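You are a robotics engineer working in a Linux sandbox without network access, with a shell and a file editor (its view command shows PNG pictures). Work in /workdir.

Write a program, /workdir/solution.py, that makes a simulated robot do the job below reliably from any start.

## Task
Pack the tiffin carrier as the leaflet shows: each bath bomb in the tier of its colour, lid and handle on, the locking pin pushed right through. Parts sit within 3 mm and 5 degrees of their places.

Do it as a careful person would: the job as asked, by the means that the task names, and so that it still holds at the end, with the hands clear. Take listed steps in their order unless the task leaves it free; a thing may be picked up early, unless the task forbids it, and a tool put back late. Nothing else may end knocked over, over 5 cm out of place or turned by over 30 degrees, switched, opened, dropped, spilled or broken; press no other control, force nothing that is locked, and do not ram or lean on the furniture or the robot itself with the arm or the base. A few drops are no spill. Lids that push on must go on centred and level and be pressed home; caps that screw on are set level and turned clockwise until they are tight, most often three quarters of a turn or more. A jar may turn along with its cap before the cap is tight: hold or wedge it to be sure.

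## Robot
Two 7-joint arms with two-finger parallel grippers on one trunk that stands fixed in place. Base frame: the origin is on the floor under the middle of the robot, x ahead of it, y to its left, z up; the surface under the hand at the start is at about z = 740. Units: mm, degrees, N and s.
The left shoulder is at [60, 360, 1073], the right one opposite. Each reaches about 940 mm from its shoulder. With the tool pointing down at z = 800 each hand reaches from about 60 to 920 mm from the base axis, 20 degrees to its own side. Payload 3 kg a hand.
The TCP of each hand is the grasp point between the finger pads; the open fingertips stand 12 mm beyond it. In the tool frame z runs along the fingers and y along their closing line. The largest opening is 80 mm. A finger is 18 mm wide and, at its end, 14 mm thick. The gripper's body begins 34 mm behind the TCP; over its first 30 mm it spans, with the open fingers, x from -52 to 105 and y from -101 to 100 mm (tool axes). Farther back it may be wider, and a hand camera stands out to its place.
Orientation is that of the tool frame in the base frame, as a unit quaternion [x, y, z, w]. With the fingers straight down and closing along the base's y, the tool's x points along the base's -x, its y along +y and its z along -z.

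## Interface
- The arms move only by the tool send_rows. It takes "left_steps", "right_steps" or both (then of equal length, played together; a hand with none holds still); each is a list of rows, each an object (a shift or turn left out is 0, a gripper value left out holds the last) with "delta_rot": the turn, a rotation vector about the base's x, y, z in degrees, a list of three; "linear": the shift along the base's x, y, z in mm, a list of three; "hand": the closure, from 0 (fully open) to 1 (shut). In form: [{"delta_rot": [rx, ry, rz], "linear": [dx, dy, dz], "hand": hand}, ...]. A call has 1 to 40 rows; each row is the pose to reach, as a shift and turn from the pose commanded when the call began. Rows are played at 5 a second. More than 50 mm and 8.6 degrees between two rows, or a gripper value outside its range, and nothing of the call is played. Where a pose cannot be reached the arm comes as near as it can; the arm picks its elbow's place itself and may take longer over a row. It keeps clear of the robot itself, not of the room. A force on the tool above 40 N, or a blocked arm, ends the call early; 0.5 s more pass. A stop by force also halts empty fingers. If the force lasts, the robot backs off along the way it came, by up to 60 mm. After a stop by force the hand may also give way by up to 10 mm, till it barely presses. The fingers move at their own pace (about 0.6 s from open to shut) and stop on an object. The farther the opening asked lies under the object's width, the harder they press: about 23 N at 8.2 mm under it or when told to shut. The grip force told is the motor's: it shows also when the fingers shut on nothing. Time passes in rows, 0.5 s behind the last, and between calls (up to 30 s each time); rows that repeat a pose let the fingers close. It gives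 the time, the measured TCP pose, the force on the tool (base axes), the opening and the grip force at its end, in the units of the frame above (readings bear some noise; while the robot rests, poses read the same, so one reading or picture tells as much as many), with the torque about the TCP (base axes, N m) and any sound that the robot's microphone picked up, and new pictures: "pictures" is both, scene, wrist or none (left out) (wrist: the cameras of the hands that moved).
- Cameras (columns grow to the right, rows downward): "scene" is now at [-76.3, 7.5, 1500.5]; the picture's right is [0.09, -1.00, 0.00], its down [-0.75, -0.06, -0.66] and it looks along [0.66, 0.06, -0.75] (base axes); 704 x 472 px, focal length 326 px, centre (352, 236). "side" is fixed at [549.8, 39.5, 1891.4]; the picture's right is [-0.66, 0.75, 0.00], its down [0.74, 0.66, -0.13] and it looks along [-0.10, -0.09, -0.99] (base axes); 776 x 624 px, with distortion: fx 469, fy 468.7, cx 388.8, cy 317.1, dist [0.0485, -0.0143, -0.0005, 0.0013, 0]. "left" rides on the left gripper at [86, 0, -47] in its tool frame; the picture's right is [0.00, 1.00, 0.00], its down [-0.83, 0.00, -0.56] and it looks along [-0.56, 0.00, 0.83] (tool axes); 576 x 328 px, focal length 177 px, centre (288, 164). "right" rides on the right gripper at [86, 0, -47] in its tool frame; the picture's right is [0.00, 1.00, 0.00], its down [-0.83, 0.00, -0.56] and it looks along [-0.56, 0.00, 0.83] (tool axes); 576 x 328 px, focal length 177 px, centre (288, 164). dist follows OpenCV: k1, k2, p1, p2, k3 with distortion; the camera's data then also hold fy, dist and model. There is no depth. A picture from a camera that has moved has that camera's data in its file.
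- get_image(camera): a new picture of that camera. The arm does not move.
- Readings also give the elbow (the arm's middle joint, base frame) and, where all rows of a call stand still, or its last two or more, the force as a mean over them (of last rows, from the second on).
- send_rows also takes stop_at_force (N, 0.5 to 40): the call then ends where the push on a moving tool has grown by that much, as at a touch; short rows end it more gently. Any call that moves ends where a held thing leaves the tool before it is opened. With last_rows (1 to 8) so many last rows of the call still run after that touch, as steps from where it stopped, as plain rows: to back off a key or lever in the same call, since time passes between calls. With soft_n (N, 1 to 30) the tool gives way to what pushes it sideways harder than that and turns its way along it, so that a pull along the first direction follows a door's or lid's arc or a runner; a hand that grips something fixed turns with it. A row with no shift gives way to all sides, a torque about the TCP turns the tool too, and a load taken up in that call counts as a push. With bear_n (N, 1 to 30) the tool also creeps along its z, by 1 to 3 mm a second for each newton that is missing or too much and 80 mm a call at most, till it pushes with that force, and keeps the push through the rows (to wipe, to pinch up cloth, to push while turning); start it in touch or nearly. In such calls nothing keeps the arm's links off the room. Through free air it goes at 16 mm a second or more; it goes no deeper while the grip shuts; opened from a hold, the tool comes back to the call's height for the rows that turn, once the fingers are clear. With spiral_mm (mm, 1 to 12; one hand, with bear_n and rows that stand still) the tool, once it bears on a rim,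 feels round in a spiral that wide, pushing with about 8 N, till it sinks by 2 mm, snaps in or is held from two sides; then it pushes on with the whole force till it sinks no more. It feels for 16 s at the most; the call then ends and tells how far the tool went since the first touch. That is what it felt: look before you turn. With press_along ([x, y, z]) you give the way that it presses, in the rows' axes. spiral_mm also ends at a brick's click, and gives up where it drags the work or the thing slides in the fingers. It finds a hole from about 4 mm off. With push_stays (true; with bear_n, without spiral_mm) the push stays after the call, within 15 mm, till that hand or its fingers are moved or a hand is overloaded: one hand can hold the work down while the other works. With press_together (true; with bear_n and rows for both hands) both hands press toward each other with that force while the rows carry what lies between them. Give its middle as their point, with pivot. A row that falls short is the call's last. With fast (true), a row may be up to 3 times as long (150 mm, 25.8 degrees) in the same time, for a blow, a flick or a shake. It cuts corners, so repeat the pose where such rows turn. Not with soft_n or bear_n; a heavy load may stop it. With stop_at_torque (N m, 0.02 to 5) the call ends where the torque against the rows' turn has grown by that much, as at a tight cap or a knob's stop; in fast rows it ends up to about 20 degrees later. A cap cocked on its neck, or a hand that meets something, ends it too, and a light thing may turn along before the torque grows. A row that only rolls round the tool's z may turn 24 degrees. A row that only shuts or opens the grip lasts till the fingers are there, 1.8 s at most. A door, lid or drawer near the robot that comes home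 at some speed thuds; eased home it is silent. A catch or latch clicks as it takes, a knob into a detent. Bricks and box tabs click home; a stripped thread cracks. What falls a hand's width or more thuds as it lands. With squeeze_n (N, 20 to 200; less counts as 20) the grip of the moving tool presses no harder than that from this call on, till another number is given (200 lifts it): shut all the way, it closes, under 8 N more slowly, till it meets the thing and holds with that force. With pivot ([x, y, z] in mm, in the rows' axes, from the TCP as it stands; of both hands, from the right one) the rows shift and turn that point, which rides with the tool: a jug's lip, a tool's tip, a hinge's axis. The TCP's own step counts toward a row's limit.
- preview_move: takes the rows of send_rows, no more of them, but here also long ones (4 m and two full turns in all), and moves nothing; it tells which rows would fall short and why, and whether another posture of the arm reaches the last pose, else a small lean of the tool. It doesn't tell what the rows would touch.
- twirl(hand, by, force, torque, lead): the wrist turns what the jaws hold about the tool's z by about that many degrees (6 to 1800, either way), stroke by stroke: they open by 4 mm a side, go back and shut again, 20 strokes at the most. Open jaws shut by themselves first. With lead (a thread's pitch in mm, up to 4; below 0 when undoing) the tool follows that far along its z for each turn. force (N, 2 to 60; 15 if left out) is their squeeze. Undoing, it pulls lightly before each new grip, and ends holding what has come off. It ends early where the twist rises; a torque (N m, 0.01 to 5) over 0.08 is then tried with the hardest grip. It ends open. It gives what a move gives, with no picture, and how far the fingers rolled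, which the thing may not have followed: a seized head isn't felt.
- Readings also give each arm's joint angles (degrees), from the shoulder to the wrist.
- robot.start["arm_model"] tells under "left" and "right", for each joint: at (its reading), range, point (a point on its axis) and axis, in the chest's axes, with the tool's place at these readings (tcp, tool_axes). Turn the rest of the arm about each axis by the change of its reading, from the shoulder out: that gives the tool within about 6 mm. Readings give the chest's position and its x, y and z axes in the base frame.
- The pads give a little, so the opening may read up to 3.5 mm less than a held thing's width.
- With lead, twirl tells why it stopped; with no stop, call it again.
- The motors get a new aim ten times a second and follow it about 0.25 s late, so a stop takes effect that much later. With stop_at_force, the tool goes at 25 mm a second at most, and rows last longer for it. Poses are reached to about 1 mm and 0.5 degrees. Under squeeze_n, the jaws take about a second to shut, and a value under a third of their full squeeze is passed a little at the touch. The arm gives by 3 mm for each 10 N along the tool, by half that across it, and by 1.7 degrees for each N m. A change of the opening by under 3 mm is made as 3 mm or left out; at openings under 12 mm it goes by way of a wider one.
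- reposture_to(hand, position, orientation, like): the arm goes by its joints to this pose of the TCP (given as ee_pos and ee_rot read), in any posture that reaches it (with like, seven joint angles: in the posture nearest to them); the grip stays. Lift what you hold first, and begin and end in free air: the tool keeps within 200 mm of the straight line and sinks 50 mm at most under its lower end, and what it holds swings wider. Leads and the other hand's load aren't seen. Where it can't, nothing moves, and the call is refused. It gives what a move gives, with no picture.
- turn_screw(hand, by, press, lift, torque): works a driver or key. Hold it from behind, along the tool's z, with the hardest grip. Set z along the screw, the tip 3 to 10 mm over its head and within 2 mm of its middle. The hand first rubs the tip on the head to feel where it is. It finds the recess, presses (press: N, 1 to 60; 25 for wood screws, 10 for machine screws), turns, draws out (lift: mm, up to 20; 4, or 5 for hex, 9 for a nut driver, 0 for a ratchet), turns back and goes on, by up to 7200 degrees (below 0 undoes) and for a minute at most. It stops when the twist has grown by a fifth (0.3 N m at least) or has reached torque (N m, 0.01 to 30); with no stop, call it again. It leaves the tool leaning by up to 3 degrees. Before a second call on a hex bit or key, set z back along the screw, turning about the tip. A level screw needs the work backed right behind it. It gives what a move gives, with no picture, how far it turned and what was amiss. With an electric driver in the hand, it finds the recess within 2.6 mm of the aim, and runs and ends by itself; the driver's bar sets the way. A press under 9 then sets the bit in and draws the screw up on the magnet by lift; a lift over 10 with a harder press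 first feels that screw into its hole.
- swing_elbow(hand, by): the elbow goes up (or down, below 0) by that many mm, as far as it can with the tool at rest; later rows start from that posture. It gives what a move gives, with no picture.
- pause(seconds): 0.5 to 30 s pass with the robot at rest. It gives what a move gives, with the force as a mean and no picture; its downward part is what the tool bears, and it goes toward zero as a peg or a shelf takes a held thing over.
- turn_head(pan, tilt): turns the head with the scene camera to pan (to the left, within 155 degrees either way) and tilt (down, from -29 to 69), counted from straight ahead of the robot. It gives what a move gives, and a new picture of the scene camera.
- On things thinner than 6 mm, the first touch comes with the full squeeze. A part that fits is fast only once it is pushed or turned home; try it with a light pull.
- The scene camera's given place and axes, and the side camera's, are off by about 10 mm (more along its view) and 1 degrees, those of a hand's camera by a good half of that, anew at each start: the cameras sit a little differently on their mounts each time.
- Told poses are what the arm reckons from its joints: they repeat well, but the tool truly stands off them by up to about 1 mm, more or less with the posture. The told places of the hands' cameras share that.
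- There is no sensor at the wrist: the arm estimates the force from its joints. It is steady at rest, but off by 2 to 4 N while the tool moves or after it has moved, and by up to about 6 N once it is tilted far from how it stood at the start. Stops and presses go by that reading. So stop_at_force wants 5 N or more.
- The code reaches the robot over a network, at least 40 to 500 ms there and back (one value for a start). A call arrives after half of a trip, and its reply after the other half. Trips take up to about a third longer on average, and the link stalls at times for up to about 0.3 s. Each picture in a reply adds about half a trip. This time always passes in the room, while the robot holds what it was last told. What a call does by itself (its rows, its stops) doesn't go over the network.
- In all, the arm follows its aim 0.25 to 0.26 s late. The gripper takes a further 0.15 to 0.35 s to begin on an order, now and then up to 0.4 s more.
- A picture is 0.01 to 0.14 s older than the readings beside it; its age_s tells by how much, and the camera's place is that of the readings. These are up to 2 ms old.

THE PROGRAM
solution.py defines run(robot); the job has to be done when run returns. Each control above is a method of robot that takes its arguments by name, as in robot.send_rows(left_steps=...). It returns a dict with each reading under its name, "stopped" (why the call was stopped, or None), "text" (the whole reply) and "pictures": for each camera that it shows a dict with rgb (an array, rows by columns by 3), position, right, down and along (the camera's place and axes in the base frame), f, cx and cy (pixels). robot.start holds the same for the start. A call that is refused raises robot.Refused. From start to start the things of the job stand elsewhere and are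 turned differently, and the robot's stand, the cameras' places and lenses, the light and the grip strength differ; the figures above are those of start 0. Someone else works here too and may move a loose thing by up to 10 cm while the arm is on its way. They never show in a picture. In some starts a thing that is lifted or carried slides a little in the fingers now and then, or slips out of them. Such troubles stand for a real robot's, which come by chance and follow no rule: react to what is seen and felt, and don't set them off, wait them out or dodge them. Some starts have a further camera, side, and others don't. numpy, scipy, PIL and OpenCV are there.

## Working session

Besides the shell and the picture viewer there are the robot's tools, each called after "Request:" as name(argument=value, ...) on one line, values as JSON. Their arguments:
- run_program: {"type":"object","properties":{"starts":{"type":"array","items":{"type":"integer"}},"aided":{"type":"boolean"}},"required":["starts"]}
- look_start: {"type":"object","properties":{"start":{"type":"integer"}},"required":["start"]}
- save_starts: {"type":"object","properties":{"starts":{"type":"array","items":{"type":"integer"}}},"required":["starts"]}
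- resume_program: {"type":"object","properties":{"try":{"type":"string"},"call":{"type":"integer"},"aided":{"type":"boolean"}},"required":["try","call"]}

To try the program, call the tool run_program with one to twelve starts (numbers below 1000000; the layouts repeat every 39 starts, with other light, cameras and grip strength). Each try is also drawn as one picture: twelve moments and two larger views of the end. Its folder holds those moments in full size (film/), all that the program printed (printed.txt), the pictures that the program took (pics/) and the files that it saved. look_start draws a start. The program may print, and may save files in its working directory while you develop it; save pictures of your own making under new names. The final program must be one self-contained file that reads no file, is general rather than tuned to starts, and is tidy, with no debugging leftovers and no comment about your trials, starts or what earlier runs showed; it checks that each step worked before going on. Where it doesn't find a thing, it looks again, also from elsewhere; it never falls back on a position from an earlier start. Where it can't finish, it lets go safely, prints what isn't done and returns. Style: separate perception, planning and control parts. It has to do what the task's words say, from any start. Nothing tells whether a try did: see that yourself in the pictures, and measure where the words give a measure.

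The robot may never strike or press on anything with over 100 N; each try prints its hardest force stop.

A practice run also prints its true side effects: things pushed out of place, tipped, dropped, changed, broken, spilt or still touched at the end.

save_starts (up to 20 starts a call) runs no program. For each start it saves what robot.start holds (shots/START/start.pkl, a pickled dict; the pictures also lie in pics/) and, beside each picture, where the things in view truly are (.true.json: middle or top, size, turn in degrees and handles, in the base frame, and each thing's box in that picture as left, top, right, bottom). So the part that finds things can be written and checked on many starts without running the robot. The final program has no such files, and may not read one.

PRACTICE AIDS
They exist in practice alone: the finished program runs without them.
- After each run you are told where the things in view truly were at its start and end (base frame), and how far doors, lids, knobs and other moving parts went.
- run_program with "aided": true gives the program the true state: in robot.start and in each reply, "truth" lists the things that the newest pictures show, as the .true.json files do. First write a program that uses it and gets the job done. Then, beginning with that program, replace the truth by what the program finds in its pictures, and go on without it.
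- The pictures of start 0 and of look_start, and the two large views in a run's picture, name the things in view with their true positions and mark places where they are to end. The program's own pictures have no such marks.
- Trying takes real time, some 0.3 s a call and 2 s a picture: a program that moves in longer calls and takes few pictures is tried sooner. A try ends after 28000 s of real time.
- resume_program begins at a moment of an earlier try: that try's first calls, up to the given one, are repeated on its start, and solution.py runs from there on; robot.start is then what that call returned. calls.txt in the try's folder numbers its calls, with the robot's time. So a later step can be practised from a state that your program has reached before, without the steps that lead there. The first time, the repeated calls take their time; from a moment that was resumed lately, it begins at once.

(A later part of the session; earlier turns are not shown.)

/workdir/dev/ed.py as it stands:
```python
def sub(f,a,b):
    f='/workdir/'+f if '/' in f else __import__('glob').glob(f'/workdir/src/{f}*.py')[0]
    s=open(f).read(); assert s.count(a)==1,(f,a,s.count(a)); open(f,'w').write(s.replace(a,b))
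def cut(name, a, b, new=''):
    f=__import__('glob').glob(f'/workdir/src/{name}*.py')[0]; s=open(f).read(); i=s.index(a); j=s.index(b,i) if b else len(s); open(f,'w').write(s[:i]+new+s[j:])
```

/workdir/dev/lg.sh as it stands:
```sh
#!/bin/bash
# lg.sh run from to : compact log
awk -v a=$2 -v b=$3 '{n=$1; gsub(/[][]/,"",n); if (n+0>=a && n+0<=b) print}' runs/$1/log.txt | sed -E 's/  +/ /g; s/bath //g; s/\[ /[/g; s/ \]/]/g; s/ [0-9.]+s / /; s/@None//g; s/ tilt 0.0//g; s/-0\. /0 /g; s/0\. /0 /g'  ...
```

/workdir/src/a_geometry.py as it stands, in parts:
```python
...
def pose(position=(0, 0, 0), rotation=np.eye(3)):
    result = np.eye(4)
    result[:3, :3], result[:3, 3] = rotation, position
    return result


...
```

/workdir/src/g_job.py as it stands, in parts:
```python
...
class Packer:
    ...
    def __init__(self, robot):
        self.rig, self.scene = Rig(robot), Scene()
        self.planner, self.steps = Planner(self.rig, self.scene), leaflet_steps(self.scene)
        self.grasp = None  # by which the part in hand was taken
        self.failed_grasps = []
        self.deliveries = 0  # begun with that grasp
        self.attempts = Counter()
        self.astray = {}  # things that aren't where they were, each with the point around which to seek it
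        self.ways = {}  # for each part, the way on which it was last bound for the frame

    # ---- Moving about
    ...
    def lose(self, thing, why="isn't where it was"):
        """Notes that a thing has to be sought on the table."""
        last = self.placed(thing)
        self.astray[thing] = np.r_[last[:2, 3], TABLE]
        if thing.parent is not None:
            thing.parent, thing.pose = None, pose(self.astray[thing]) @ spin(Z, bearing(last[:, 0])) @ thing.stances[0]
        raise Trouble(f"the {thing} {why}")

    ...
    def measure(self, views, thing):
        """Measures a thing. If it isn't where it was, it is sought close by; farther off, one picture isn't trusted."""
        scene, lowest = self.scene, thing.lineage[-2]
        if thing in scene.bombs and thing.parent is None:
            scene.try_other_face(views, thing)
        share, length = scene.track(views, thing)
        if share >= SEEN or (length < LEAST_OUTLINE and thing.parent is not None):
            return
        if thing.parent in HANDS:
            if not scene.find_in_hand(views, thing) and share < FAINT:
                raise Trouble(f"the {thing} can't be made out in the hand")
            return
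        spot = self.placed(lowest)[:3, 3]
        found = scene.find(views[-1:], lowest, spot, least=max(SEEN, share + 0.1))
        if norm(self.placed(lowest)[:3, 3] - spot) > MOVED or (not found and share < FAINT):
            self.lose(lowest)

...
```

```bash
cd /workdir && cat src/d_kinematics.py src/f_control.py; cat dev/x4.py dev/tail.py dev/build.py
```

```text
# ======================================================================================
# Planning
# ======================================================================================

class Kinematics:
    """One arm's geometry. Of the postures that reach a pose it takes the one with the least twist in the arm."""

    TWISTS = np.array([0, 0, 2, 0, 1, 0]) * 1e-3
    COLUMN, MOVING, FOREARM, HAND = slice(0, 6), slice(6, None), slice(13, 20), slice(20, None)  # of the spheres

    def __init__(self, model, chest):
        self.readings, self.ranges = np.array(model["at"]), np.array(model["range"])
        self.points, self.axes = carry(chest, model["point"]), unit(model["axis"]) @ chest[:3, :3].T
        self.tool = chest @ pose(model["tcp"], Rotation.from_matrix(np.transpose(model["tool_axes"])).as_matrix())
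        # Short of the stops, of a stretched elbow and of a flipped wrist. Close to its shoulder the arm gains
        # a little beyond the elbow's stop by swinging the elbow out.
        self.usable = np.clip(self.ranges + ((0, 0), (0, 0), (0, 0), (0, 5), (0, 0), (10, 0), (10, -10)),
                              np.array([-130, -80, -70, 38, -100, -90, -360])[:, None],
                              np.array([130, 85, 70, 180, 100, 150, 360])[:, None])
        self.doubtful = []  # poses of which the real arm fell short

    def forward(self, joints):
        """For each row of joint angles: the tool's pose, and each joint's place and axis."""
        turn, offset = np.tile(np.eye(3), (len(joints), 1, 1)), np.zeros((len(joints), 3))
        points, axes = [], []
        for point, axis, change in zip(self.points, self.axes, (joints - self.readings).T):
            points.append(turn @ point + offset)
            axes.append(turn @ axis)
            turn = turn @ Rotation.from_rotvec(np.outer(change, axis), degrees=True).as_matrix()
            offset = points[-1] - turn @ point
        frames = np.tile(np.eye(4), (len(joints), 1, 1))
        frames[:, :3, :3], frames[:, :3, 3] = turn, offset
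        return frames @ self.tool, np.stack(points, 1), np.stack(axes, 1)

    def solve(self, targets):
        """The joint angles for each tool pose, and the strain: 0 at ease, rising near a limit, infinite beyond."""
        targets = np.array(targets)
        joints = np.tile([0.0, 15, 0, 105, 0, 60, 0], (len(targets), 1))
        joints[:, 0] = bearing((targets[:, :3, 3] - self.points[0]).T) * self.axes[0, 2]
        for _ in range(20):
            tools, points, axes = self.forward(joints)
            error = np.hstack([targets[:, :3, 3] - tools[:, :3, 3], 200 * (targets[:, :3, 2] - tools[:, :3, 2])])
            slopes = np.radians(np.dstack([np.cross(axes, tools[:, None, :3, 3] - points),
                                           200 * np.cross(axes, tools[:, None, :3, 2])]))[:, :6]
            stiffness = slopes @ slopes.transpose(0, 2, 1) + np.diag(self.TWISTS + 1e-3)
            step = np.linalg.solve(stiffness, slopes @ error[..., None] - (self.TWISTS * joints[:, :6])[..., None])[..., 0]
            joints[:, :6] += step / np.maximum(1, np.abs(step).max(1, keepdims=True) / 20)
        have, want = tools[:, :3, 0], targets[:, :3, 0]
        roll = np.degrees(np.arctan2((np.cross(have, want) * axes[:, 6]).sum(1), (have * want).sum(1)))
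        joints[:, 6] = wrap(roll - self.ranges[6].mean()) + self.ranges[6].mean()
        margins = np.minimum(joints - self.usable[:, 0], self.usable[:, 1] - joints)
        strain = np.clip(1 - margins / (30, 25, 40, 22, 50, 20, 35), 0, 1) ** 2 @ (4, 4, 4, 12, 4, 4, 4)
        for doubt in self.doubtful:
            strain += 20 * (norm((targets - doubt)[:, :3] * (100, 100, 100, 1), axis=(1, 2)) < 25)
        return joints, np.where((norm(error, axis=1) < 1) & (margins > 0).all(1), strain, np.inf)

    def elbow_height(self, joints):
        return self.forward(joints[None])[1][0, 3, 2]

    def spheres(self, joints):
        """Balls around the column, the upper arm, the forearm, the wrist and the hand, as centres and radii."""
        tools, points, axes = self.forward(np.atleast_2d(joints))
        shoulder, elbow, wrist = points[:, 0], points[:, 3], points[:, 4]
        centres = [shoulder - Z * drop for drop in (280, 190, 100)]
        centres += [shoulder + axes[:, 1] * side for side in (-60, 0, 60)]
        centres += [shoulder + (elbow - shoulder) * t for t in (0.33, 0.66)]
        centres += [elbow + axes[:, 3] * side for side in (-30, 0, 30)]
        # Toward the wrist the forearm swings out to the robot's middle.
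        forearm = [(0.2, 0, 72), (0.4, 25, 68), (0.6, 70, 50), (0.8, 82, 48), (1, 80, 54), (1, 25, 58), (1, -25, 56)]
        inward = axes[:, 5] * -np.sign(self.points[0, 1])
        centres += [elbow + (wrist - elbow) * t + inward * side for t, side, _ in forearm]
        centres += [(wrist + tools[:, :3] @ (0, 0, -220, 1)) / 2 + inward * side for side in (20, -20)]
        hand = [(0, 0, -255, 55), (0, 0, -195, 55), (0, 0, -130, 55), (0, -65, -130, 42), (0, 0, -65, 55),
                (0, 72, -65, 46), (0, -72, -65, 46), (88, 0, -66, 30), (0, 28, -10, 34), (0, -28, -10, 34)]
        centres += [tools[:, :3] @ (*ball[:3], 1) for ball in hand]
        return np.stack(centres, 1), np.array([85] * 11 + [ball[2] for ball in forearm] + [58] * 2 + [ball[3] for ball in hand])

# ======================================================================================
# Control
# ======================================================================================

class Trouble(Exception):
    """A step didn't go as planned."""


class Rig:
    """The robot's arms, grippers and hand cameras."""

    def __init__(self, robot):
        self.robot, self.reading, self.arm_model = robot, robot.start, robot.start["arm_model"]
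        self.aims = self.tools  # the commanded poses, from which rows are counted
        self.eyes = {hand: Eye() for hand in HANDS}

    @property
    def tools(self):
        return {hand: pose(self.reading[f"{hand}_ee_pos"], Rotation.from_quat(self.reading[f"{hand}_ee_rot"]).as_matrix())
                for hand in HANDS}

    @property
    def openings(self):
        return {hand: self.reading[f"{hand}_grip_width"] for hand in HANDS}

    def joints(self, hand):
        return np.array(self.reading[f"{hand}_joint angles"])

    def miss(self, hand, target):
        """How far the tool is from a pose, in mm and in degrees."""
        return norm(difference(target, self.tools[hand]).reshape(2, 3), axis=1)

    def holds(self, hand, width):
        """Whether the fingers press on something of about that width."""
        return self.reading[f"{hand}_grasp_force"] > 3 and abs(self.openings[hand] - width) < max(2.5, 0.4 * width)

    def send(self, hand, rows, **options):
        try:
            self.reading = self.robot.send_rows(**{f"{hand}_steps": rows}, **options)
        except self.robot.Refused as refusal:
            raise Trouble(f"a move was refused: {refusal}") from refusal
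        if self.reading["stopped"]:
            self.aims[hand] = self.tools[hand]

    def view(self, hand):
        picture = self.robot.get_image(camera=hand)["pictures"][hand]
        return View(picture, self.eyes[hand], hand, self.tools, self.openings)

    def follow(self, hand, poses, **options):
        """Plays the poses. Gives False if the move was stopped or fell short."""
        steps = [difference(target, self.aims[hand]) for target in leg(self.aims[hand], poses[0]) + poses[1:] + poses[-1:]]
        self.send(hand, [{"linear": step[:3].tolist(), "delta_rot": step[3:].tolist()} for step in steps], **options)
        arrived = not self.reading["stopped"] and (self.miss(hand, poses[-1]) <= (8, 3)).all()
        self.aims[hand] = poses[-1] if arrived else self.tools[hand]
        return arrived

    def slide(self, hand, target, guard=None):
        """Goes straight to a pose; with a guard slowly, and no farther than to a touch of that force."""
        options = {} if guard is None else {"stop_at_force": guard}
        step = 20 if guard is None else max(5, self.miss(hand, target)[0] / 19)
        return self.follow(hand, leg(self.aims[hand], target, step), **options)

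    def trim(self, hand, target, tolerance=(0.8, 0.5)):
        """In free air, takes out what is left between the tool and a pose close by."""
        for _ in range(3):
            if (self.miss(hand, target) <= tolerance).all():
                break
            self.aims[hand] = self.tools[hand]
            self.slide(hand, target)

    def grip(self, hand, opening):
        """Drives the fingers to an opening, or against what is between them. Gives the opening reached."""
        self.send(hand, [{"hand": 1 - opening / 80}] * 7)
        return self.openings[hand]

    def release(self, hand, widening):
        """Opens the fingers by so much. If they stall, they are shut and opened anew."""
        width = self.openings[hand]
        for extra in (0, 0, 0.5, 1, 4):
            if self.grip(hand, width + widening + extra) > width + 0.65 * widening:
                return
            self.grip(hand, 0)
        raise Trouble(f"the {hand} hand doesn't open")

    def rearrange(self, control, hand, **arguments):
        """Changes the arm's posture by one of the robot's own controls, if it can."""
        with suppress(self.robot.Refused):
            self.reading = control(hand=hand, **arguments)
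            self.aims[hand] = self.tools[hand]

    def raise_elbow(self, hand, height):
        self.rearrange(self.robot.swing_elbow, hand, by=float(height))

    def reposture(self, hand, joints):
        """Brings the arm into the posture nearest to these joint angles, and the tool back to where it is."""
        tool = self.tools[hand]
        self.rearrange(self.robot.reposture_to, hand, position=tool[:3, 3].tolist(), like=joints.tolist(),
                       orientation=Rotation.from_matrix(tool[:3, :3]).as_quat().tolist())
def experiment(p):
    """Normal work, but some parts are let slip at chosen moments, to practise the recovery."""
    rig, sc = p.rig, p.scene
    key = round(rig.reading["left_ee_pos"][0] * 10 + rig.reading["right_ee_pos"][1] * 10) % 3
    plans = [{"green tier": ("align", 0), "pink bath bomb": ("align", 0), "lid": ("align", 0), "locking pin": ("stroke", 3)},
             {"yellow bath bomb": ("aside", 35), "pink tier": ("align", 0), "handle": ("align", 0), "locking pin": ("align", 0)},
             {"green tier": ("aside", 80), "blue tier": ("stroke", 1), "lid": ("aside", 60), "handle": ("stroke", 1), "locking pin": ("stroke", 2)}]
    plan = plans[PLAN(rig)]; _print("plan", PLAN(rig)); count = Counter()
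    def slip(part):
        hand = part.parent; _log("  INJECT", part, plan.pop(part.name))
        rig.grip(hand, rig.openings[hand] + 5); rig.robot.pause(seconds=1); rig.grip(hand, 0)
    align, slide = p.align, rig.slide
    def new_align(step, stop):
        kind, n = plan.get(step.part.name, (None, 0))
        if step.target and kind in ("align", "aside"):
            align(step, stop)
            if kind == "aside": slide(step.part.parent, p.planner.goal(step, shift(y=n) @ stop) @ inv(step.part.pose))
            slip(step.part); p.check_hold()
        align(step, stop); count["free"] = step.target is not None and any(stop is w[step.free - 1] for w in step.ways); count["n"] = 0
    def new_slide(hand, target, guard=None):
        part = sc.held(); r = slide(hand, target, guard)
        if part and count["free"] and guard == GUARD and plan.get(part.name, (None,))[0] == "stroke":
            count["n"] += 1
            if count["n"] == plan[part.name][1]: slip(part)
        if not part: count["free"] = False
        return r
    p.align, rig.slide = new_align, new_slide
    Packer.work(p)
def PLAN(rig): return int(abs(rig.reading["left_ee_pos"][0]) * 10 + abs(rig.reading["right_ee_pos"][1]) * 10) % 3 if "k" not in _N else _N["k"]
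_p0 = PLAN
def PLAN(rig): return _N.setdefault("k", _p0(rig))


# ---------------- development instrumentation ----------------
import time as _time, traceback as _tb, pickle as _pk, base64 as _b64, functools as _ft
np.set_printoptions(suppress=True, linewidth=200, precision=1)
_LOG = open("log.txt", "w"); _N = {"calls": 0, "pics": 0}; _P = []; _VIEWS = []
def _log(*a): _print(f"[{_N['calls']}]", *a, file=_LOG, flush=True)
class _Count:
    def __init__(s, r): s._r = r; s.start = r.start; s.Refused = r.Refused
    def __getattr__(s, n):
        f = getattr(s._r, n)
        def g(**k):
            _N["calls"] += 1; out = f(**k)
            if n == "get_image": _N["pics"] += 1
            if out.get("stopped"): _log("  STOPPED", n, out["stopped"][:90])
            if out.get("truth"): _N["truth"] = out["truth"]
            m = [l for l in out.get("text", "").splitlines() if "sound" in l.lower() or "heard" in l.lower()]
            if m: _log("  SOUND", m)
            return out
        return g
def _wrap(cls, name, before=None, after=None):
    f = getattr(cls, name)
    @_ft.wraps(f)
    def g(self, *a, **k):
        if before: before(self, *a, **k)
        t = _time.process_time(); r = f(self, *a, **k)
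        if after: after(self, r, _time.process_time() - t, *a, **k)
        return r
    setattr(cls, name, g)
def _rel(t):
    p = _P[0]
    if t.parent in HANDS: return f"{t}@{t.parent} slip {difference(t.pose @ p.grasp.tool, np.eye(4))}"
    return f"{t}@{t.parent} {t.pose[:3,3]} yaw {bearing(t.pose[:,0]):.1f} tilt {angle_between(t.pose[:3,2],Z):.1f}"
def _state(p):
    return dict(things={t.name: (str(t.parent), t.pose) for t in p.scene.things}, eyes={h: (e.correction, e.table_hues) for h, e in p.rig.eyes.items()},
                grasp=p.grasp and tuple(p.grasp), model=p.rig.arm_model, calls=_N["calls"], chest=(p.rig.reading["chest position"], p.rig.reading["chest axes"]))
def _save(p): _pk.dump(_state(p), open(f"state{_N['calls']}.pkl", "wb"))
def _restore(p, st):
    by = {t.name: t for t in p.scene.things}; by.update({"None": None, "left": "left", "right": "right"})
    for n, (par, po) in st["things"].items(): by[n].parent, by[n].pose, by[n].gripped = by[par], po, po
    for h, (c, hu) in st["eyes"].items(): p.rig.eyes[h].correction, p.rig.eyes[h].table_hues = c, hu
    p.grasp = st["grasp"] and Grasp(*st["grasp"]); _N["calls"] = st["calls"]
def _truths():
    t = _N.get("truth") or []
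    if isinstance(t, dict): t = t.get("things", list(t.values()))
    return {x["name"].replace("tiffin ", ""): x for x in t}
def _err(t):
    x = _truths().get(t.name)
    if not x or not t.known: return ""
    P = _P[0].placed(t); c = carry(P, (t.corners.min(0) + t.corners.max(0)) / 2)
    return f" ERR {c - x['centre']}" + ("" if t.twins is ROUND else f" {wrap(bearing(P[:, 0]) - x['yaw'], 180):.1f}") + (f" T{x['tilt']}" if x["tilt"] else "")
_LAST = {}
def _view_after(s, v, t, hand):
    v.index = _N["pics"]; _VIEWS.append(dict(index=v.index, hand=hand, tools=dict(v.tools), openings=v.openings, calls=_N["calls"], before=_state(_P[0]), truth=_truths()))
    by = {x.name: x for x in _P[0].scene.things}
    for n, x in _truths().items():
        th = by.get(n); now = np.array([*x["centre"], x["yaw"], x["tilt"]])
        if th is None or th.holder is not None or th.parent is not None: _LAST.pop(n, None); continue
        if n in _LAST and (norm(now[:3] - _LAST[n][:3]) > 4 or abs(wrap(now[3] - _LAST[n][3])) > 4):
            _log("  TRUEMOVE", n, _LAST[n], "->", now, "tool", v.tools[hand][:3, 3]); _N.setdefault("moves", []).append(f"{_N['calls']}:{n}:{norm(now[:3] - _LAST[n][:3]):.0f}")
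        _LAST[n] = now
def _measure_after(s, r, t, views, x):
    _log("    pic", [v.index for v in views], f"{_rel(x)} sup %.2f/%d" % s.scene.support(views, x) + _err(x))
    for v in views: _VIEWS[v.index - 1]["after"] = _state(s)
def _slide_after(s, r, t, hand, target, guard=None):
    if guard: _log("    slide", r, "miss", difference(target, s.tools[hand]), "F", np.array(s.reading[hand + "_contact_force"]))
def _note(s, r, t, views, x, *a, **k): _VIEWS[(views[-1] if isinstance(views, list) else views).index - 1]["after"] = _state(_P[0])
_wrap(Rig, "view", after=_view_after)
_wrap(Rig, "slide", after=_slide_after)
_wrap(Rig, "grip", after=lambda s, r, t, h, o: _log("    grip", h, round(o, 1), "->", r, s.reading[h + "_grasp_force"]))
_wrap(Rig, "reposture", after=lambda s, r, t, h, j: _log("    reposture", h, s.joints(h)))
_wrap(Packer, "measure", after=_measure_after)
_wrap(Packer, "go", after=lambda s, r, t, h, tool: _log("  go" if r else "  NOROUTE", h, tool[:3, 3].round(), f"{t:.1f}s", s.rig.miss(h, tool), s.rig.joints(h).round().astype(int), "dq", np.abs(s.rig.joints(h) - s.planner.posture(h, tool)).max().round()))
_wrap(Packer, "advance", before=lambda s, st: (_save(s), _pk.dump(_VIEWS, open("views.pkl", "wb")), _log("ADVANCE", st.part, st.part.parent, list(s.astray))), after=lambda s, r, t, st: _log(f"  cpu {t:.0f}s", *([seated(st), _err(st.part)] if st.part.parent is st.target else [])))
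_wrap(Packer, "align", before=lambda s, st, stop, *a: _log("  align", stop[:3, 3]), after=lambda s, r, t, st, stop, *a: _log("    left", difference(s.planner.goal(st, stop), s.placed(st.part))))
_wrap(Packer, "compare", after=lambda s, r, t, st, drag=None: st.target and (np.ndim(drag) or st.part is s.scene.pin) and _log("    at", (inv(s.placed(st.target)) @ s.placed(st.part))[:3, 3], _err(st.target), *([_rel(st.part), _err(st.part)] if st.part is s.scene.pin else [])))
_wrap(Packer, "lose", before=lambda s, t, *a: _log("  LOSE", t, _truths().get(t.name)))
_wrap(Scene, "find_in_hand", after=lambda s, r, t, v, p: _log("    FIND_IN_HAND", p, r))
_wrap(Scene, "find", after=lambda s, r, t, v, x, *a, **k: _N.get("surveyed") and _log("    FIND", [w.index for w in v], x, r, _err(x)))
_wrap(Scene, "find_fallen", after=lambda s, r, t, v, x, *a, **k: _log("    FALLEN", [w.index for w in v], _rel(x), round(r, 2), _err(x), f"{t:.0f}s"))
_wrap(Scene, "find_in_tier", after=lambda s, r, t, v, x, tier: (_note(s, r, t, v, x), _log("    in_tier", v.index, tier, r, x.pose[:2, 3], _err(x))))
_wrap(Scene, "track", after=lambda s, r, t, v, x, *a: isinstance(x.parent, Thing) and (_note(s, r, t, v, x), _log("    track", [w.index for w in v], _rel(x), "sup %.2f/%d" % s.support(v, x), _err(x))))
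_wrap(Packer, "survey", after=lambda s, r, t: (_N.update(surveyed=1), _log(f"survey {t:.0f}s", *[difference(e.correction, np.eye(4)) for e in s.rig.eyes.values()], *["\n   " + _rel(x) for x in s.scene.known()])))
_init = Trouble.__init__
def _ti(s, *a): _init(s, *a); _log("  TROUBLE", *a); _N.setdefault("troubles", []).append(f"{_N['calls']}:{a[0].replace('the ','').replace('bath ','')[:44]}")
Trouble.__init__ = _ti
import builtins; _print = builtins.print
def print(*a): _log("  PRINT", *a) if not str(a[0]).startswith("Trying") else None
def run(robot):
    st = _pk.loads(_b64.b64decode(RESUME)) if RESUME else None
    r = _Count(robot)
    if st: r.start = dict(robot.start, arm_model=st["model"])
    if st and "left_ee_pos" not in r.start: r.start.update(robot.pause(seconds=0.5))
    p = Packer(r); _P.append(p)
    if st: _restore(p, st); p.survey = lambda: None; _N["surveyed"] = 1
    try:
        try: (experiment if "experiment" in globals() else Packer.work)(p)
        except Trouble: pass
        p.finish()
    except Exception: _log(_tb.format_exc()); _print("EXC", _tb.format_exc().splitlines()[-1][:150])
    _pk.dump(_VIEWS, open("views.pkl", "wb")); _save(p)
    _print("calls", _N["calls"], "pics", _N["pics"], "undone", [s.part for s in p.steps if not seated(s)][:3], "troubles", _N.get("troubles", [])[:8], "moves", _N.get("moves", [])[:5])
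_wrap(Planner, "route", after=lambda s, r, t, h, e: r and _log("    route", h, s.rig.tools[h][:3, 3].round(), *[l[-1][:3, 3].round() for l in r], [len(l) for l in r], f"{t:.0f}s"))
_wrap(Rig, "raise_elbow", after=lambda s, r, t, h, by: _log("    elbow", h, round(by), np.array(_P[0].planner.twist(h)), s.joints(h).round().astype(int)))
import sys,glob,base64,pickle
# build.py final | dev [state.pkl] [experiment.py]
s="".join(open(f).read() for f in sorted(glob.glob('/workdir/src/[a-z]_*.py')))
if sys.argv[1]=='dev':
    r=''
    for a in sys.argv[2:]:
        if a.endswith('.pkl'): r=base64.b64encode(open(a,'rb').read()).decode()
    s+=f"\nRESUME={r!r}\n"+open('/workdir/dev/tail.py').read()
    for a in sys.argv[2:]:
        if a.endswith('.py'): s+=open(a).read()
compile(s,'solution.py','exec'); open('/workdir/solution.py','w').write(s); print(len(s.splitlines()),'lines')
```

```bash
cd /workdir && cat > /tmp/e1.py <<'EOF'
exec(open('dev/ed.py').read())
sub('g_job', '''        self.ways = {}  # for each part, the way on which it was last bound for the frame
''', '''        self.fallen = set()  # things that have left a hand or a seat
        self.ways = {}  # for each part, the way on which it was last bound for the frame
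''')
sub('g_job', '''        if thing.parent is not None:
            thing.parent, thing.pose = None, pose(''', '''        if thing.parent is not None:
            self.fallen.add(thing)
            thing.parent, thing.pose = None, pose(''')
sub('g_job', '''        if thing in scene.bombs and thing.parent is None:
            scene.try_other_face''', '''        if thing in self.fallen and thing in scene.bombs and thing.parent is None:
            scene.try_other_face''')
EOF
python /tmp/e1.py; ls runs | tail -70 | tr '\n' ' '; echo; grep -l "bath bomb.* T1[0-9][0-9]" runs/*/log.txt | tr '\n' ' '; echo; grep -c "LOSE .* bath bomb" runs/0[23]*/log.txt | grep -v ":0" | tr '\n' ' '
```

```text
012_start0 013_start0 014_start0 015_start0 016_start0 017_start0 018_start0 019_start0 020_start0 021_start0 022_start0 023_start0 024_start0 025_start0 026_start3 026_start6 027_start1 027_start2 027_start4 027_start5 027_start6 027_start7 028_start11 028_start16 028_start24 028_start30 028_start37 028_start7 029_start16 030_start13 030_start24 030_start37 030_start38 030_start7 030_start8 031_start11 031_start15 031_start17 031_start18 031_start21 031_start23 032_start18 033_start17 034_start17 035_start17 036_start17 037_start43 037_start50 037_start52 037_start54 037_start56 037_start57 037_start60 037_start62 037_start67 037_start71 037_start73 037_start75 038_start71 039_start43 039_start52 039_start54 039_start62 039_start75 040_start1 040_start12 040_start13 040_start14 040_start2 040_start9 
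runs/028_start37/log.txt runs/040_start12/log.txt 
runs/027_start4/log.txt:1 runs/027_start6/log.txt:1 runs/027_start7/log.txt:3 runs/028_start11/log.txt:2 runs/028_start37/log.txt:5 runs/031_start11/log.txt:2 runs/031_start15/log.txt:1 runs/031_start17/log.txt:3 runs/031_start18/log.txt:1 runs/031_start21/log.txt:1 runs/031_start23/log.txt:1 runs/039_start75/log.txt:1 
```

```bash
cd /workdir && python dev/build.py dev dev/x4.py
```

```text
2049 lines
```

Request:
run_program(starts=[2,12,1,6,10,3], aided=true)

```text
start 2: the program ran to its end; ended at 1050 s after 518 calls; force stops 0; side effects: none; picture: runs/041_start2/film.png
truly, at the start (base frame, mm): tiffin frame middle [460.0, 54.0, 834.0], turned 81.0 degrees; green tier middle [586.0, 360.0, 759.0], turned -88.0 degrees; green bath bomb middle [322.0, -22.0, 751.0], turned -16.0 degrees; yellow tier middle [355.0, 231.0, 759.0], turned 78.0 degrees; yellow bath bomb middle [383.0, -223.0, 751.0], turned -73.0 degrees; pink tier middle [589.0, 163.0, 759.0], turned 178.0 degrees; pink bath bomb middle [310.0, -99.0, 751.0], turned 105.0 degrees; blue tier middle [357.0, 370.0, 759.0], turned -80.0 degrees; blue bath bomb middle [454.0, -58.0, 751.0], turned 7.0 degrees; tiffin lid middle [592.0, -257.0, 755.0], turned -109.0 degrees; tiffin handle middle [605.0, -64.0, 782.0], turned 139.0 degrees; locking pin middle [521.0, -110.0, 745.0], turned -80.0 degrees; leaflet middle [795.0, 93.0, 873.0], turned -91.0 degrees; handle rest middle [566.0, -92.0, 752.0], turned -76.0 degrees
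truly, at the end (base frame, mm): tiffin frame middle [460.0, 54.0, 834.0], turned 81.0 degrees; green tier middle [460.0, 54.0, 765.0], turned -99.0 degrees; green bath bomb middle [463.0, 55.0, 764.0], turned -36.0 degrees; yellow tier middle [461.0, 53.0, 799.0], turned 80.0 degrees; yellow bath bomb middle [460.0, 52.0, 798.0], turned -42.0 degrees; pink tier middle [461.0, 54.0, 833.0], turned 80.0 degrees; pink bath bomb middle [460.0, 56.0, 832.0], turned 23.0 degrees; blue tier middle [461.0, 54.0, 867.0], turned -99.0 degrees; blue bath bomb middle [462.0, 61.0, 866.0], turned -9.0 degrees; tiffin lid middle [461.0, 54.0, 895.0], turned -85.0 degrees; tiffin handle middle [461.0, 54.0, 942.0], turned 81.0 degrees; locking pin middle [460.0, 51.0, 916.0], turned -99.0 degrees
plan 0
calls 518 pics 152 undone [] troubles ['108:green tier has left fingers', '225:pink bomb has left fingers', "283:blue bomb isn't where it was", '373:lid has left fingers', '451:locking pin has left fingers'] moves ['283:blue bath bomb:60']

start 12: the program ran to its end; ended at 747 s after 323 calls; force stops 0; side effects: none; picture: runs/041_start12/film.png
truly, at the start (base frame, mm): tiffin frame middle [550.0, -10.0, 834.0], turned 7.0 degrees; green tier middle [614.0, 318.0, 759.0], turned -98.0 degrees; green bath bomb middle [295.0, -160.0, 751.0], turned 30.0 degrees; yellow tier middle [344.0, 55.0, 759.0], turned -46.0 degrees; yellow bath bomb middle [383.0, -244.0, 751.0], turned -101.0 degrees; pink tier middle [526.0, 160.0, 759.0], turned -78.0 degrees; pink bath bomb middle [304.0, -306.0, 751.0], turned 68.0 degrees; blue tier middle [426.0, 309.0, 759.0], turned 126.0 degrees; blue bath bomb middle [408.0, -110.0, 751.0], turned 52.0 degrees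; tiffin lid middle [528.0, -385.0, 755.0], turned -81.0 degrees; tiffin handle middle [605.0, -256.0, 778.0], turned 63.0 degrees; locking pin middle [537.0, -189.0, 763.0], turned -77.0 degrees; handle rest middle [559.0, -180.0, 752.0], turned -77.0 degrees; leaflet middle [812.0, -13.0, 873.0], turned -92.0 degrees
truly, at the end (base frame, mm): tiffin frame middle [550.0, -10.0, 834.0], turned 6.0 degrees; green tier middle [551.0, -9.0, 765.0], turned -173.0 degrees; green bath bomb middle [550.0, -9.0, 764.0], turned -35.0 degrees; yellow tier middle [420.0, -241.0, 759.0], turned 0.0 degrees; yellow bath bomb middle [405.0, -241.0, 771.0], turned -179.0 degrees; pink tier middle [624.0, 148.0, 759.0], turned -75.0 degrees; pink bath bomb middle [304.0, -306.0, 751.0], turned 68.0 degrees; blue tier middle [426.0, 309.0, 759.0], turned 126.0 degrees; blue bath bomb middle [408.0, -110.0, 751.0], turned 52.0 degrees; tiffin lid middle [528.0, -385.0, 755.0], turned -81.0 degrees; tiffin handle middle [605.0, -256.0, 778.0], turned 63.0 degrees; locking pin middle [537.0, -189.0, 763.0], turned -77.0 degrees
plan 1
calls 323 pics 84 undone [yellow bath bomb, yellow tier, pink bath bomb] troubles ['131:yellow bomb has left fingers', "172:yellow bomb isn't where it was", "187:yellow bomb can't be taken as it seems to li", "203:yellow bomb isn't in its tier", "218:yellow bomb isn't in its tier", "230:yellow bomb isn't in its tier", "240:yellow bomb isn't in its tier", "254:yellow bomb isn't in its tier"] moves ['55:pink tier:99', '148:yellow bath bomb:34', '151:yellow bath bomb:305', '153:yellow bath bomb:42', '156:yellow bath bomb:2']

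start 1: the program ran to its end; ended at 1474 s after 721 calls; force stops 0; side effects: none; picture: runs/041_start1/film.png
truly, at the start (base frame, mm): tiffin frame middle [582.0, 65.0, 834.0], turned 84.0 degrees; green tier middle [562.0, 415.0, 759.0], turned -95.0 degrees; green bath bomb middle [287.0, 2.0, 751.0], turned 94.0 degrees; yellow tier middle [367.0, 98.0, 759.0], turned 90.0 degrees; yellow bath bomb middle [288.0, -210.0, 751.0], turned 171.0 degrees; pink tier middle [569.0, 221.0, 759.0], turned -89.0 degrees; pink bath bomb middle [363.0, -44.0, 751.0], turned -21.0 degrees; blue tier middle [333.0, 251.0, 759.0], turned 177.0 degrees; blue bath bomb middle [480.0, 39.0, 751.0], turned -179.0 degrees; tiffin lid middle [426.0, -218.0, 755.0], turned -108.0 degrees; tiffin handle middle [599.0, -177.0, 778.0], turned -112.0 degrees; locking pin middle [536.0, -154.0, 763.0], turned -79.0 degrees; handle rest middle [558.0, -146.0, 752.0], turned -79.0 degrees; leaflet middle [789.0, 44.0, 873.0], turned -92.0 degrees
truly, at the end (base frame, mm): tiffin frame middle [582.0, 65.0, 834.0], turned 84.0 degrees; green tier middle [581.0, 64.0, 765.0], turned -96.0 degrees; green bath bomb middle [578.0, 64.0, 764.0], turned 64.0 degrees; yellow tier middle [581.0, 64.0, 799.0], turned 85.0 degrees; yellow bath bomb middle [581.0, 64.0, 798.0], turned 165.0 degrees; pink tier middle [582.0, 64.0, 833.0], turned -96.0 degrees; pink bath bomb middle [581.0, 64.0, 832.0], turned -13.0 degrees; blue tier middle [581.0, 65.0, 867.0], turned 85.0 degrees; blue bath bomb middle [582.0, 63.0, 866.0], turned 98.0 degrees; tiffin lid middle [672.0, 44.0, 757.0], turned -82.0 degrees; tiffin handle middle [599.0, -177.0, 778.0], turned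 -112.0 degrees; locking pin middle [536.0, -154.0, 763.0], turned -79.0 degrees
plan 2
calls 721 pics 207 undone [green bath bomb, lid, handle] troubles ['103:green tier has left fingers', '122:green tier has moved', '194:green bomb stayed in fingers', '455:blue bomb stayed in fingers', '495:blue tier has left fingers', '600:lid has left fingers', "631:lid can't be taken as it seems to lie", "648:lid can't be taken as it seems to lie"] moves ['106:leaflet:9']

start 6: the program ran to its end; ended at 1468 s after 428 calls; force stops 0; side effects: tk green on the floor; tk bomb green on the floor; picture: runs/041_start6/film.png
truly, at the start (base frame, mm): tiffin frame middle [741.0, 162.0, 834.0], turned -124.0 degrees; green tier middle [817.0, 505.0, 759.0], turned 84.0 degrees; green bath bomb middle [564.0, 101.0, 751.0], turned -142.0 degrees; yellow tier middle [562.0, 288.0, 759.0], turned -121.0 degrees; yellow bath bomb middle [478.0, -113.0, 751.0], turned -87.0 degrees; pink tier middle [723.0, 354.0, 759.0], turned -62.0 degrees; pink bath bomb middle [487.0, 13.0, 751.0], turned 123.0 degrees; blue tier middle [641.0, 536.0, 759.0], turned -106.0 degrees; blue bath bomb middle [601.0, 7.0, 751.0], turned 53.0 degrees; tiffin lid middle [663.0, -259.0, 755.0], turned -166.0 degrees; tiffin handle middle [788.0, -79.0, 753.0], turned -62.0 degrees; locking pin middle [686.0, -91.0, 763.0], turned -86.0 degrees; handle rest middle [709.0, -86.0, 752.0], turned -86.0 degrees
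truly, at the end (base frame, mm): tiffin frame middle [740.0, 163.0, 834.0], turned -124.0 degrees; green tier middle [322.0, -178.0, 19.0], turned 73.0 degrees; green bath bomb middle [335.0, 79.0, 25.0], turned -92.0 degrees; yellow tier middle [562.0, 288.0, 759.0], turned -121.0 degrees; yellow bath bomb middle [478.0, -113.0, 751.0], turned -87.0 degrees; pink tier middle [723.0, 354.0, 759.0], turned -62.0 degrees; pink bath bomb middle [487.0, 13.0, 751.0], turned 123.0 degrees; blue tier middle [641.0, 536.0, 759.0], turned -106.0 degrees; blue bath bomb middle [601.0, 7.0, 751.0], turned 53.0 degrees; tiffin lid middle [663.0, -259.0, 755.0], turned -166.0 degrees; tiffin handle middle [788.0, -79.0, 753.0], turned -62.0 degrees; locking pin middle [686.0, -91.0, 763.0], turned -86.0 degrees
plan 0
calls 428 pics 133 undone [green bath bomb, green tier, yellow bath bomb] troubles ['109:green tier has left fingers', "151:green tier isn't where it was", '204:green tier is nowhere to be seen', '265:green tier is nowhere to be seen', '322:green tier is nowhere to be seen', '373:green tier is nowhere to be seen', '427:green tier is nowhere to be seen'] moves []

start 10: the program ran to its end; ended at 634 s after 263 calls; force stops 0; side effects: tk yellow is still touched; tk bomb yellow is still touched; picture: runs/041_start10/film.png
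truly, at the start (base frame, mm): tiffin frame middle [498.0, 38.0, 834.0], turned -169.0 degrees; green tier middle [565.0, 339.0, 759.0], turned 91.0 degrees; green bath bomb middle [376.0, -61.0, 751.0], turned 81.0 degrees; yellow tier middle [349.0, 80.0, 759.0], turned -8.0 degrees; yellow bath bomb middle [374.0, -214.0, 751.0], turned 42.0 degrees; pink tier middle [499.0, 176.0, 759.0], turned -117.0 degrees; pink bath bomb middle [286.0, -103.0, 751.0], turned -154.0 degrees; blue tier middle [422.0, 345.0, 759.0], turned 118.0 degrees; blue bath bomb middle [457.0, -108.0, 751.0], turned -173.0 degrees; tiffin lid middle [521.0, -330.0, 755.0], turned -64.0 degrees; tiffin handle middle [613.0, -152.0, 786.0], turned -105.0 degrees; locking pin middle [571.0, -144.0, 763.0], turned -105.0 degrees; leaflet middle [800.0, 72.0, 873.0], turned -92.0 degrees; handle rest middle [594.0, -146.0, 752.0], turned -105.0 degrees
truly, at the end (base frame, mm): tiffin frame middle [498.0, 38.0, 834.0], turned -169.0 degrees; green tier middle [498.0, 39.0, 765.0], turned 11.0 degrees; green bath bomb middle [499.0, 38.0, 764.0], turned 5.0 degrees; yellow tier middle [376.0, -13.0, 782.0], turned 25.0 degrees; yellow bath bomb middle [384.0, -34.0, 796.0], turned 19.0 degrees; pink tier middle [548.0, 155.0, 759.0], turned -117.0 degrees; pink bath bomb middle [286.0, -103.0, 751.0], turned -154.0 degrees; blue tier middle [422.0, 345.0, 759.0], turned 118.0 degrees; blue bath bomb middle [457.0, -108.0, 751.0], turned -173.0 degrees; tiffin lid middle [521.0, -330.0, 755.0], turned -64.0 degrees; tiffin handle middle [613.0, -152.0, 786.0], turned -105.0 degrees; locking pin middle [571.0, -144.0, 763.0], turned -105.0 degrees; handle rest middle [594.0, -146.0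, 752.0], turned -105.0 degrees; leaflet middle [800.0, 72.0, 873.0], turned -92.0 degrees
plan 1
calls 263 pics 79 undone [yellow bath bomb, yellow tier, pink bath bomb] troubles ['136:yellow bomb has left fingers', "153:yellow bomb can't be taken as it seems to li", "181:yellow bomb isn't where it was", "206:yellow tier isn't where it was", '230:yellow tier is nowhere to be seen', '253:yellow tier is nowhere to be seen', "256:yellow bomb can't be made out in hand", "259:yellow bomb can't be made out in hand"] moves ['49:pink tier:53', '202:yellow tier:37', '206:yellow tier:18', '210:yellow tier:201', '213:yellow tier:100']

start 3: the program ran to its end; ended at 806 s after 395 calls; force stops 0; side effects: none; picture: runs/041_start3/film.png
truly, at the start (base frame, mm): tiffin frame middle [597.0, 156.0, 834.0], turned -102.0 degrees; green tier middle [761.0, 459.0, 759.0], turned -23.0 degrees; green bath bomb middle [493.0, 47.0, 751.0], turned -82.0 degrees; yellow tier middle [544.0, 318.0, 759.0], turned -7.0 degrees; yellow bath bomb middle [527.0, -151.0, 751.0], turned 117.0 degrees; pink tier middle [762.0, 197.0, 759.0], turned 149.0 degrees; pink bath bomb middle [639.0, -82.0, 751.0], turned -65.0 degrees; blue tier middle [578.0, 467.0, 759.0], turned -62.0 degrees; blue bath bomb middle [600.0, 15.0, 751.0], turned 96.0 degrees; tiffin lid middle [725.0, -215.0, 755.0], turned -138.0 degrees; tiffin handle middle [862.0, -119.0, 778.0], turned 72.0 degrees; locking pin middle [741.0, -66.0, 753.0], turned -96.0 degrees; handle rest middle [736.0, -28.0, 752.0], turned -96.0 degrees
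truly, at the end (base frame, mm): tiffin frame middle [597.0, 156.0, 834.0], turned -102.0 degrees; green tier middle [597.0, 157.0, 765.0], turned 78.0 degrees; green bath bomb middle [599.0, 156.0, 764.0], turned -3.0 degrees; yellow tier middle [597.0, 157.0, 799.0], turned -102.0 degrees; yellow bath bomb middle [598.0, 156.0, 798.0], turned 45.0 degrees; pink tier middle [597.0, 156.0, 833.0], turned 78.0 degrees; pink bath bomb middle [598.0, 157.0, 832.0], turned 168.0 degrees; blue tier middle [597.0, 156.0, 867.0], turned -102.0 degrees; blue bath bomb middle [596.0, 157.0, 866.0], turned 51.0 degrees; tiffin lid middle [822.0, 93.0, 755.0], turned -116.0 degrees; tiffin handle middle [862.0, -119.0, 778.0], turned 72.0 degrees; locking pin middle [741.0, -66.0, 753.0], turned -96.0 degrees
plan 2
calls 395 pics 117 undone [lid, handle, locking pin] troubles ['115:green tier has left fingers', '310:blue tier has left fingers', '343:lid has left fingers', "350:lid can't be taken as it seems to lie", "354:lid can't be taken as it seems to lie", "358:lid can't be taken as it seems to lie", "365:lid can't be taken as it seems to lie", "369:lid can't be taken as it seems to lie"] moves []
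```

```bash
cd /workdir && dev/lg.sh 041_start2 275 372 'slide True\|route\|cpu\|elbow\|left \[\|reposture' 200
```

```text
[276] go right [407. 52. 941.] [0.1 0.2] [73 7 -22 133 -9 34 57] dq 21.0
[277] pic [76, 77] frame [460.3 53.6 740.] yaw -99.5 sup 0.81/585 ERR [0.3 -0.4 -0.1] -0.5
[277] in_tier 77 pink tier True [-2. -1.5] ERR [-0.8 -0.2 -1.]
[277] ADVANCE blue bomb None []
[278] grip right 62 -> 61.8 0.0
[282] go right [454. -58. 816.] [0.4 0.3] [56 20 -17 137 14 24 -94] dq 19.0
[283] TRUEMOVE blue bomb [454. -58. 751. 7. 0.] -> [396. -44. 751. 11. 0.] tool [454. -58.6 815.9]
[283] FIND [78] blue bomb 0.9019607843137255 ERR [1.6 -1. -0.8]
[283] LOSE blue bomb {'name': 'blue bomb', 'centre': [396.0, -44.0, 751.0], 'size': [49.0, 49.0, 22.0], 'yaw': 11.0, 'tilt': 0, 'foot_top_z': [740.0, 762.0]}
[283] TROUBLE the blue bomb isn't where it was
[283] ADVANCE blue bomb None [blue bomb]
[288] go right [349. -45. 892.] [0.6 0.2] [62 -1 -14 151 0 30 48] dq 15.0
[291] go right [406. -93. 892.] [0.4 0.2] [55 0 -17 149 0 30 -62] dq 17.0
[292] FIND [79, 80] blue bomb 0.9411764705882353 ERR [0.8 -0.5 -0.8]
[292] ADVANCE blue bomb None []
[293] grip right 62 -> 61.8 0.1
[295] go right [397. -44. 816.] [0.1 0.2] [56 16 -11 144 8 20 -43] dq 13.0
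[296] pic [81] blue bomb [397. -45. 740.] yaw 1.0 sup 0.87/65 ERR [1. -1. -0.8]
[298] pic [81, 82] blue bomb [397.1 -45.6 740.] yaw 0.8 sup 0.92/138 ERR [1.1 -1.6 -0.8]
[300] grip right 0 -> 48.1 22.7
[302] pic [83] blue bomb@right slip [0.1 0.1 0.6 0.1 0.3 0.1] sup 0.79/61 ERR [1.1 -1.3 -0.9]
[302] ADVANCE blue bomb right []
[305] go right [357. 369. 820.] [0.5 0.4] [70 65 -5 53 5 62 -14] dq 5.0
[305] align [0 0 58.]
[306] pic [84] blue tier [358.1 369.5 740.] yaw 100.2 sup 0.81/120 ERR [1.1 -0.5 0.] 0.2
[308] pic [85] blue tier [358.2 369.3 740.] yaw 100.4 sup 0.78/124 ERR [1.2 -0.7 0.] 0.4
[310] at [0.1 -0.4 14.2] ERR [1.1 -0.5 0.] 0.0
[311] grip right 51.2 -> 51.0 0.1
[313] grip right 40 -> 40.2 0.0
[315] in_tier 87 blue tier True [1. 0.] ERR [0.4 -0.8 -0.8]
[315] ADVANCE blue tier None []
[316] grip left 16 -> 15.9 0.0
[320] go right [400 -430 1330.] [0.6 0.3] [11 -34 -14 112 -8 102 -2] dq 23.0
[323] pic [88] blue tier [357.6 369.1 740.] yaw 100.6 sup 0.79/134 ERR [-0.4 -0.9 0.] 0.6
[323] in_tier 88 blue tier True [1. 0.] ERR [-0.5 -1. -0.8]
[325] pic [88, 89] blue tier [357.7 369.1 740.] yaw 100.6 sup 0.77/270 ERR [-0.3 -0.9 0.] 0.6
[327] grip left 0 -> 3.2 23.1
[329] pic [90] blue tier@left slip [-0.2 0.5 1.1 -0.8 0.1 -0.6] sup 0.77/140 ERR [-0.1 -0.5 -0.5] 0.0 T2
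[333] align [0 0 201.7]
[334] pic [91] frame [460 53. 740.] yaw -99.3 sup 0.59/143 ERR [0 -1. -0.1] -0.3
[334] pic [91] blue tier@left slip [-0.5 0.1 1.5 -1.6 0.2 -0.5] sup 0.74/138 ERR [-0.8 -0.7 -1.] -0.5 T1
[336] pic [92] frame [460.1 53.2 740.] yaw -99.5 sup 0.58/140 ERR [0.1 -0.8 -0.1] -0.5
[336] pic [92] blue tier@left slip [-0.3 0 1. -1.8 0.4 -0.5] sup 0.71/139 ERR [-1.2 -1.1 -1.] -0.1 T1
[337] align [0 0 170.2]
[338] pic [93] frame [460.1 53.3 740.] yaw -99.2 sup 0.55/165 ERR [0.1 -0.7 -0.1] -0.2
[338] pic [93] blue tier@left slip [-0.1 -0.2 0.7 -2.3 -0.1 -0.5] sup 0.68/125 ERR [-0.5 -0.9 -0.3] -0.6 T1
[340] pic [94] blue tier@left slip [-0.5 -0.1 1. -2.4 0.4 -0.2] sup 0.70/115 ERR [-0.9 -0.7 -0.6] -0.9 T1
[340] at [-0.2 0.1 155.4] ERR [0.2 -0.9 -0.1] 0.1
[342] FIND_IN_HAND blue tier False
[342] pic [95] blue tier@left slip [0 -0.4 1.2 -1.6 -0.4 -0.7] sup 0.42/73 ERR [-1. -1.2 -0.5] -0.3 T1
[342] at [1.2 -0.3 107.5] ERR [0.4 -0.3 -0.1] -0.9
[343] grip left 12.2 -> 12.4 0.1
[345] track [96] blue tier@frame [0.1 0.3 107.3] yaw 180.0 tilt 0.2 sup 0.73/110 ERR [-0.7 -0.7 -0.7] -0.6
[346] in_tier 97 blue tier True [1.5 -0.5] ERR [-1.3 -0.3 -1.]
[346] ADVANCE lid None []
[347] grip right 36 -> 36.2 0.1
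[353] go right [592. -257. 822.] [0.5 0.3] [22 24 -10 128 8 28 -30] dq 11.0
[354] pic [98] lid [592.6 -257.4 740.] yaw -105.8 sup 0.96/127 ERR [0.6 -0.4 -1.]
[356] pic [98, 99] lid [592.6 -257.3 740.] yaw -106.5 sup 0.96/269 ERR [0.6 -0.3 -1.]
[358] grip right 0 -> 20.5 23.0
[360] pic [100] lid@right slip [-0.4 -0.4 -0.2 -0.4 1.2 0.2] sup 0.81/103 ERR [0.8 -0.9 -1.7]
[360] ADVANCE lid right []
[367] go right [459. 53. 969.] [0.5 0.3] [47 11 -2 121 0 47 -15] dq 1.0
[367] align [0 0 201.7]
[368] pic [101] frame [461. 52.8 740.] yaw -100.0 sup 0.69/171 ERR [1. -1.2 -0.1] -1.0
[368] pic [101] lid@right slip [-0.9 -0.1 1.2 -1.9 0.4 0.1] sup 0.88/90 ERR [1.2 1.2 -2.6] T1
[370] pic [102] frame [461. 53. 740.] yaw -99.4 sup 0.62/171 ERR [1. -1. -0.1] -0.4
[370] pic [102] lid@right slip [-0.7 0.2 0.9 -1.8 0.6 0.3] sup 0.93/89 ERR [1. 0.3 -2.1] T2
[370] INJECT lid ('align', 0)
[371] grip right 25.5 -> 25.4 0.0
```

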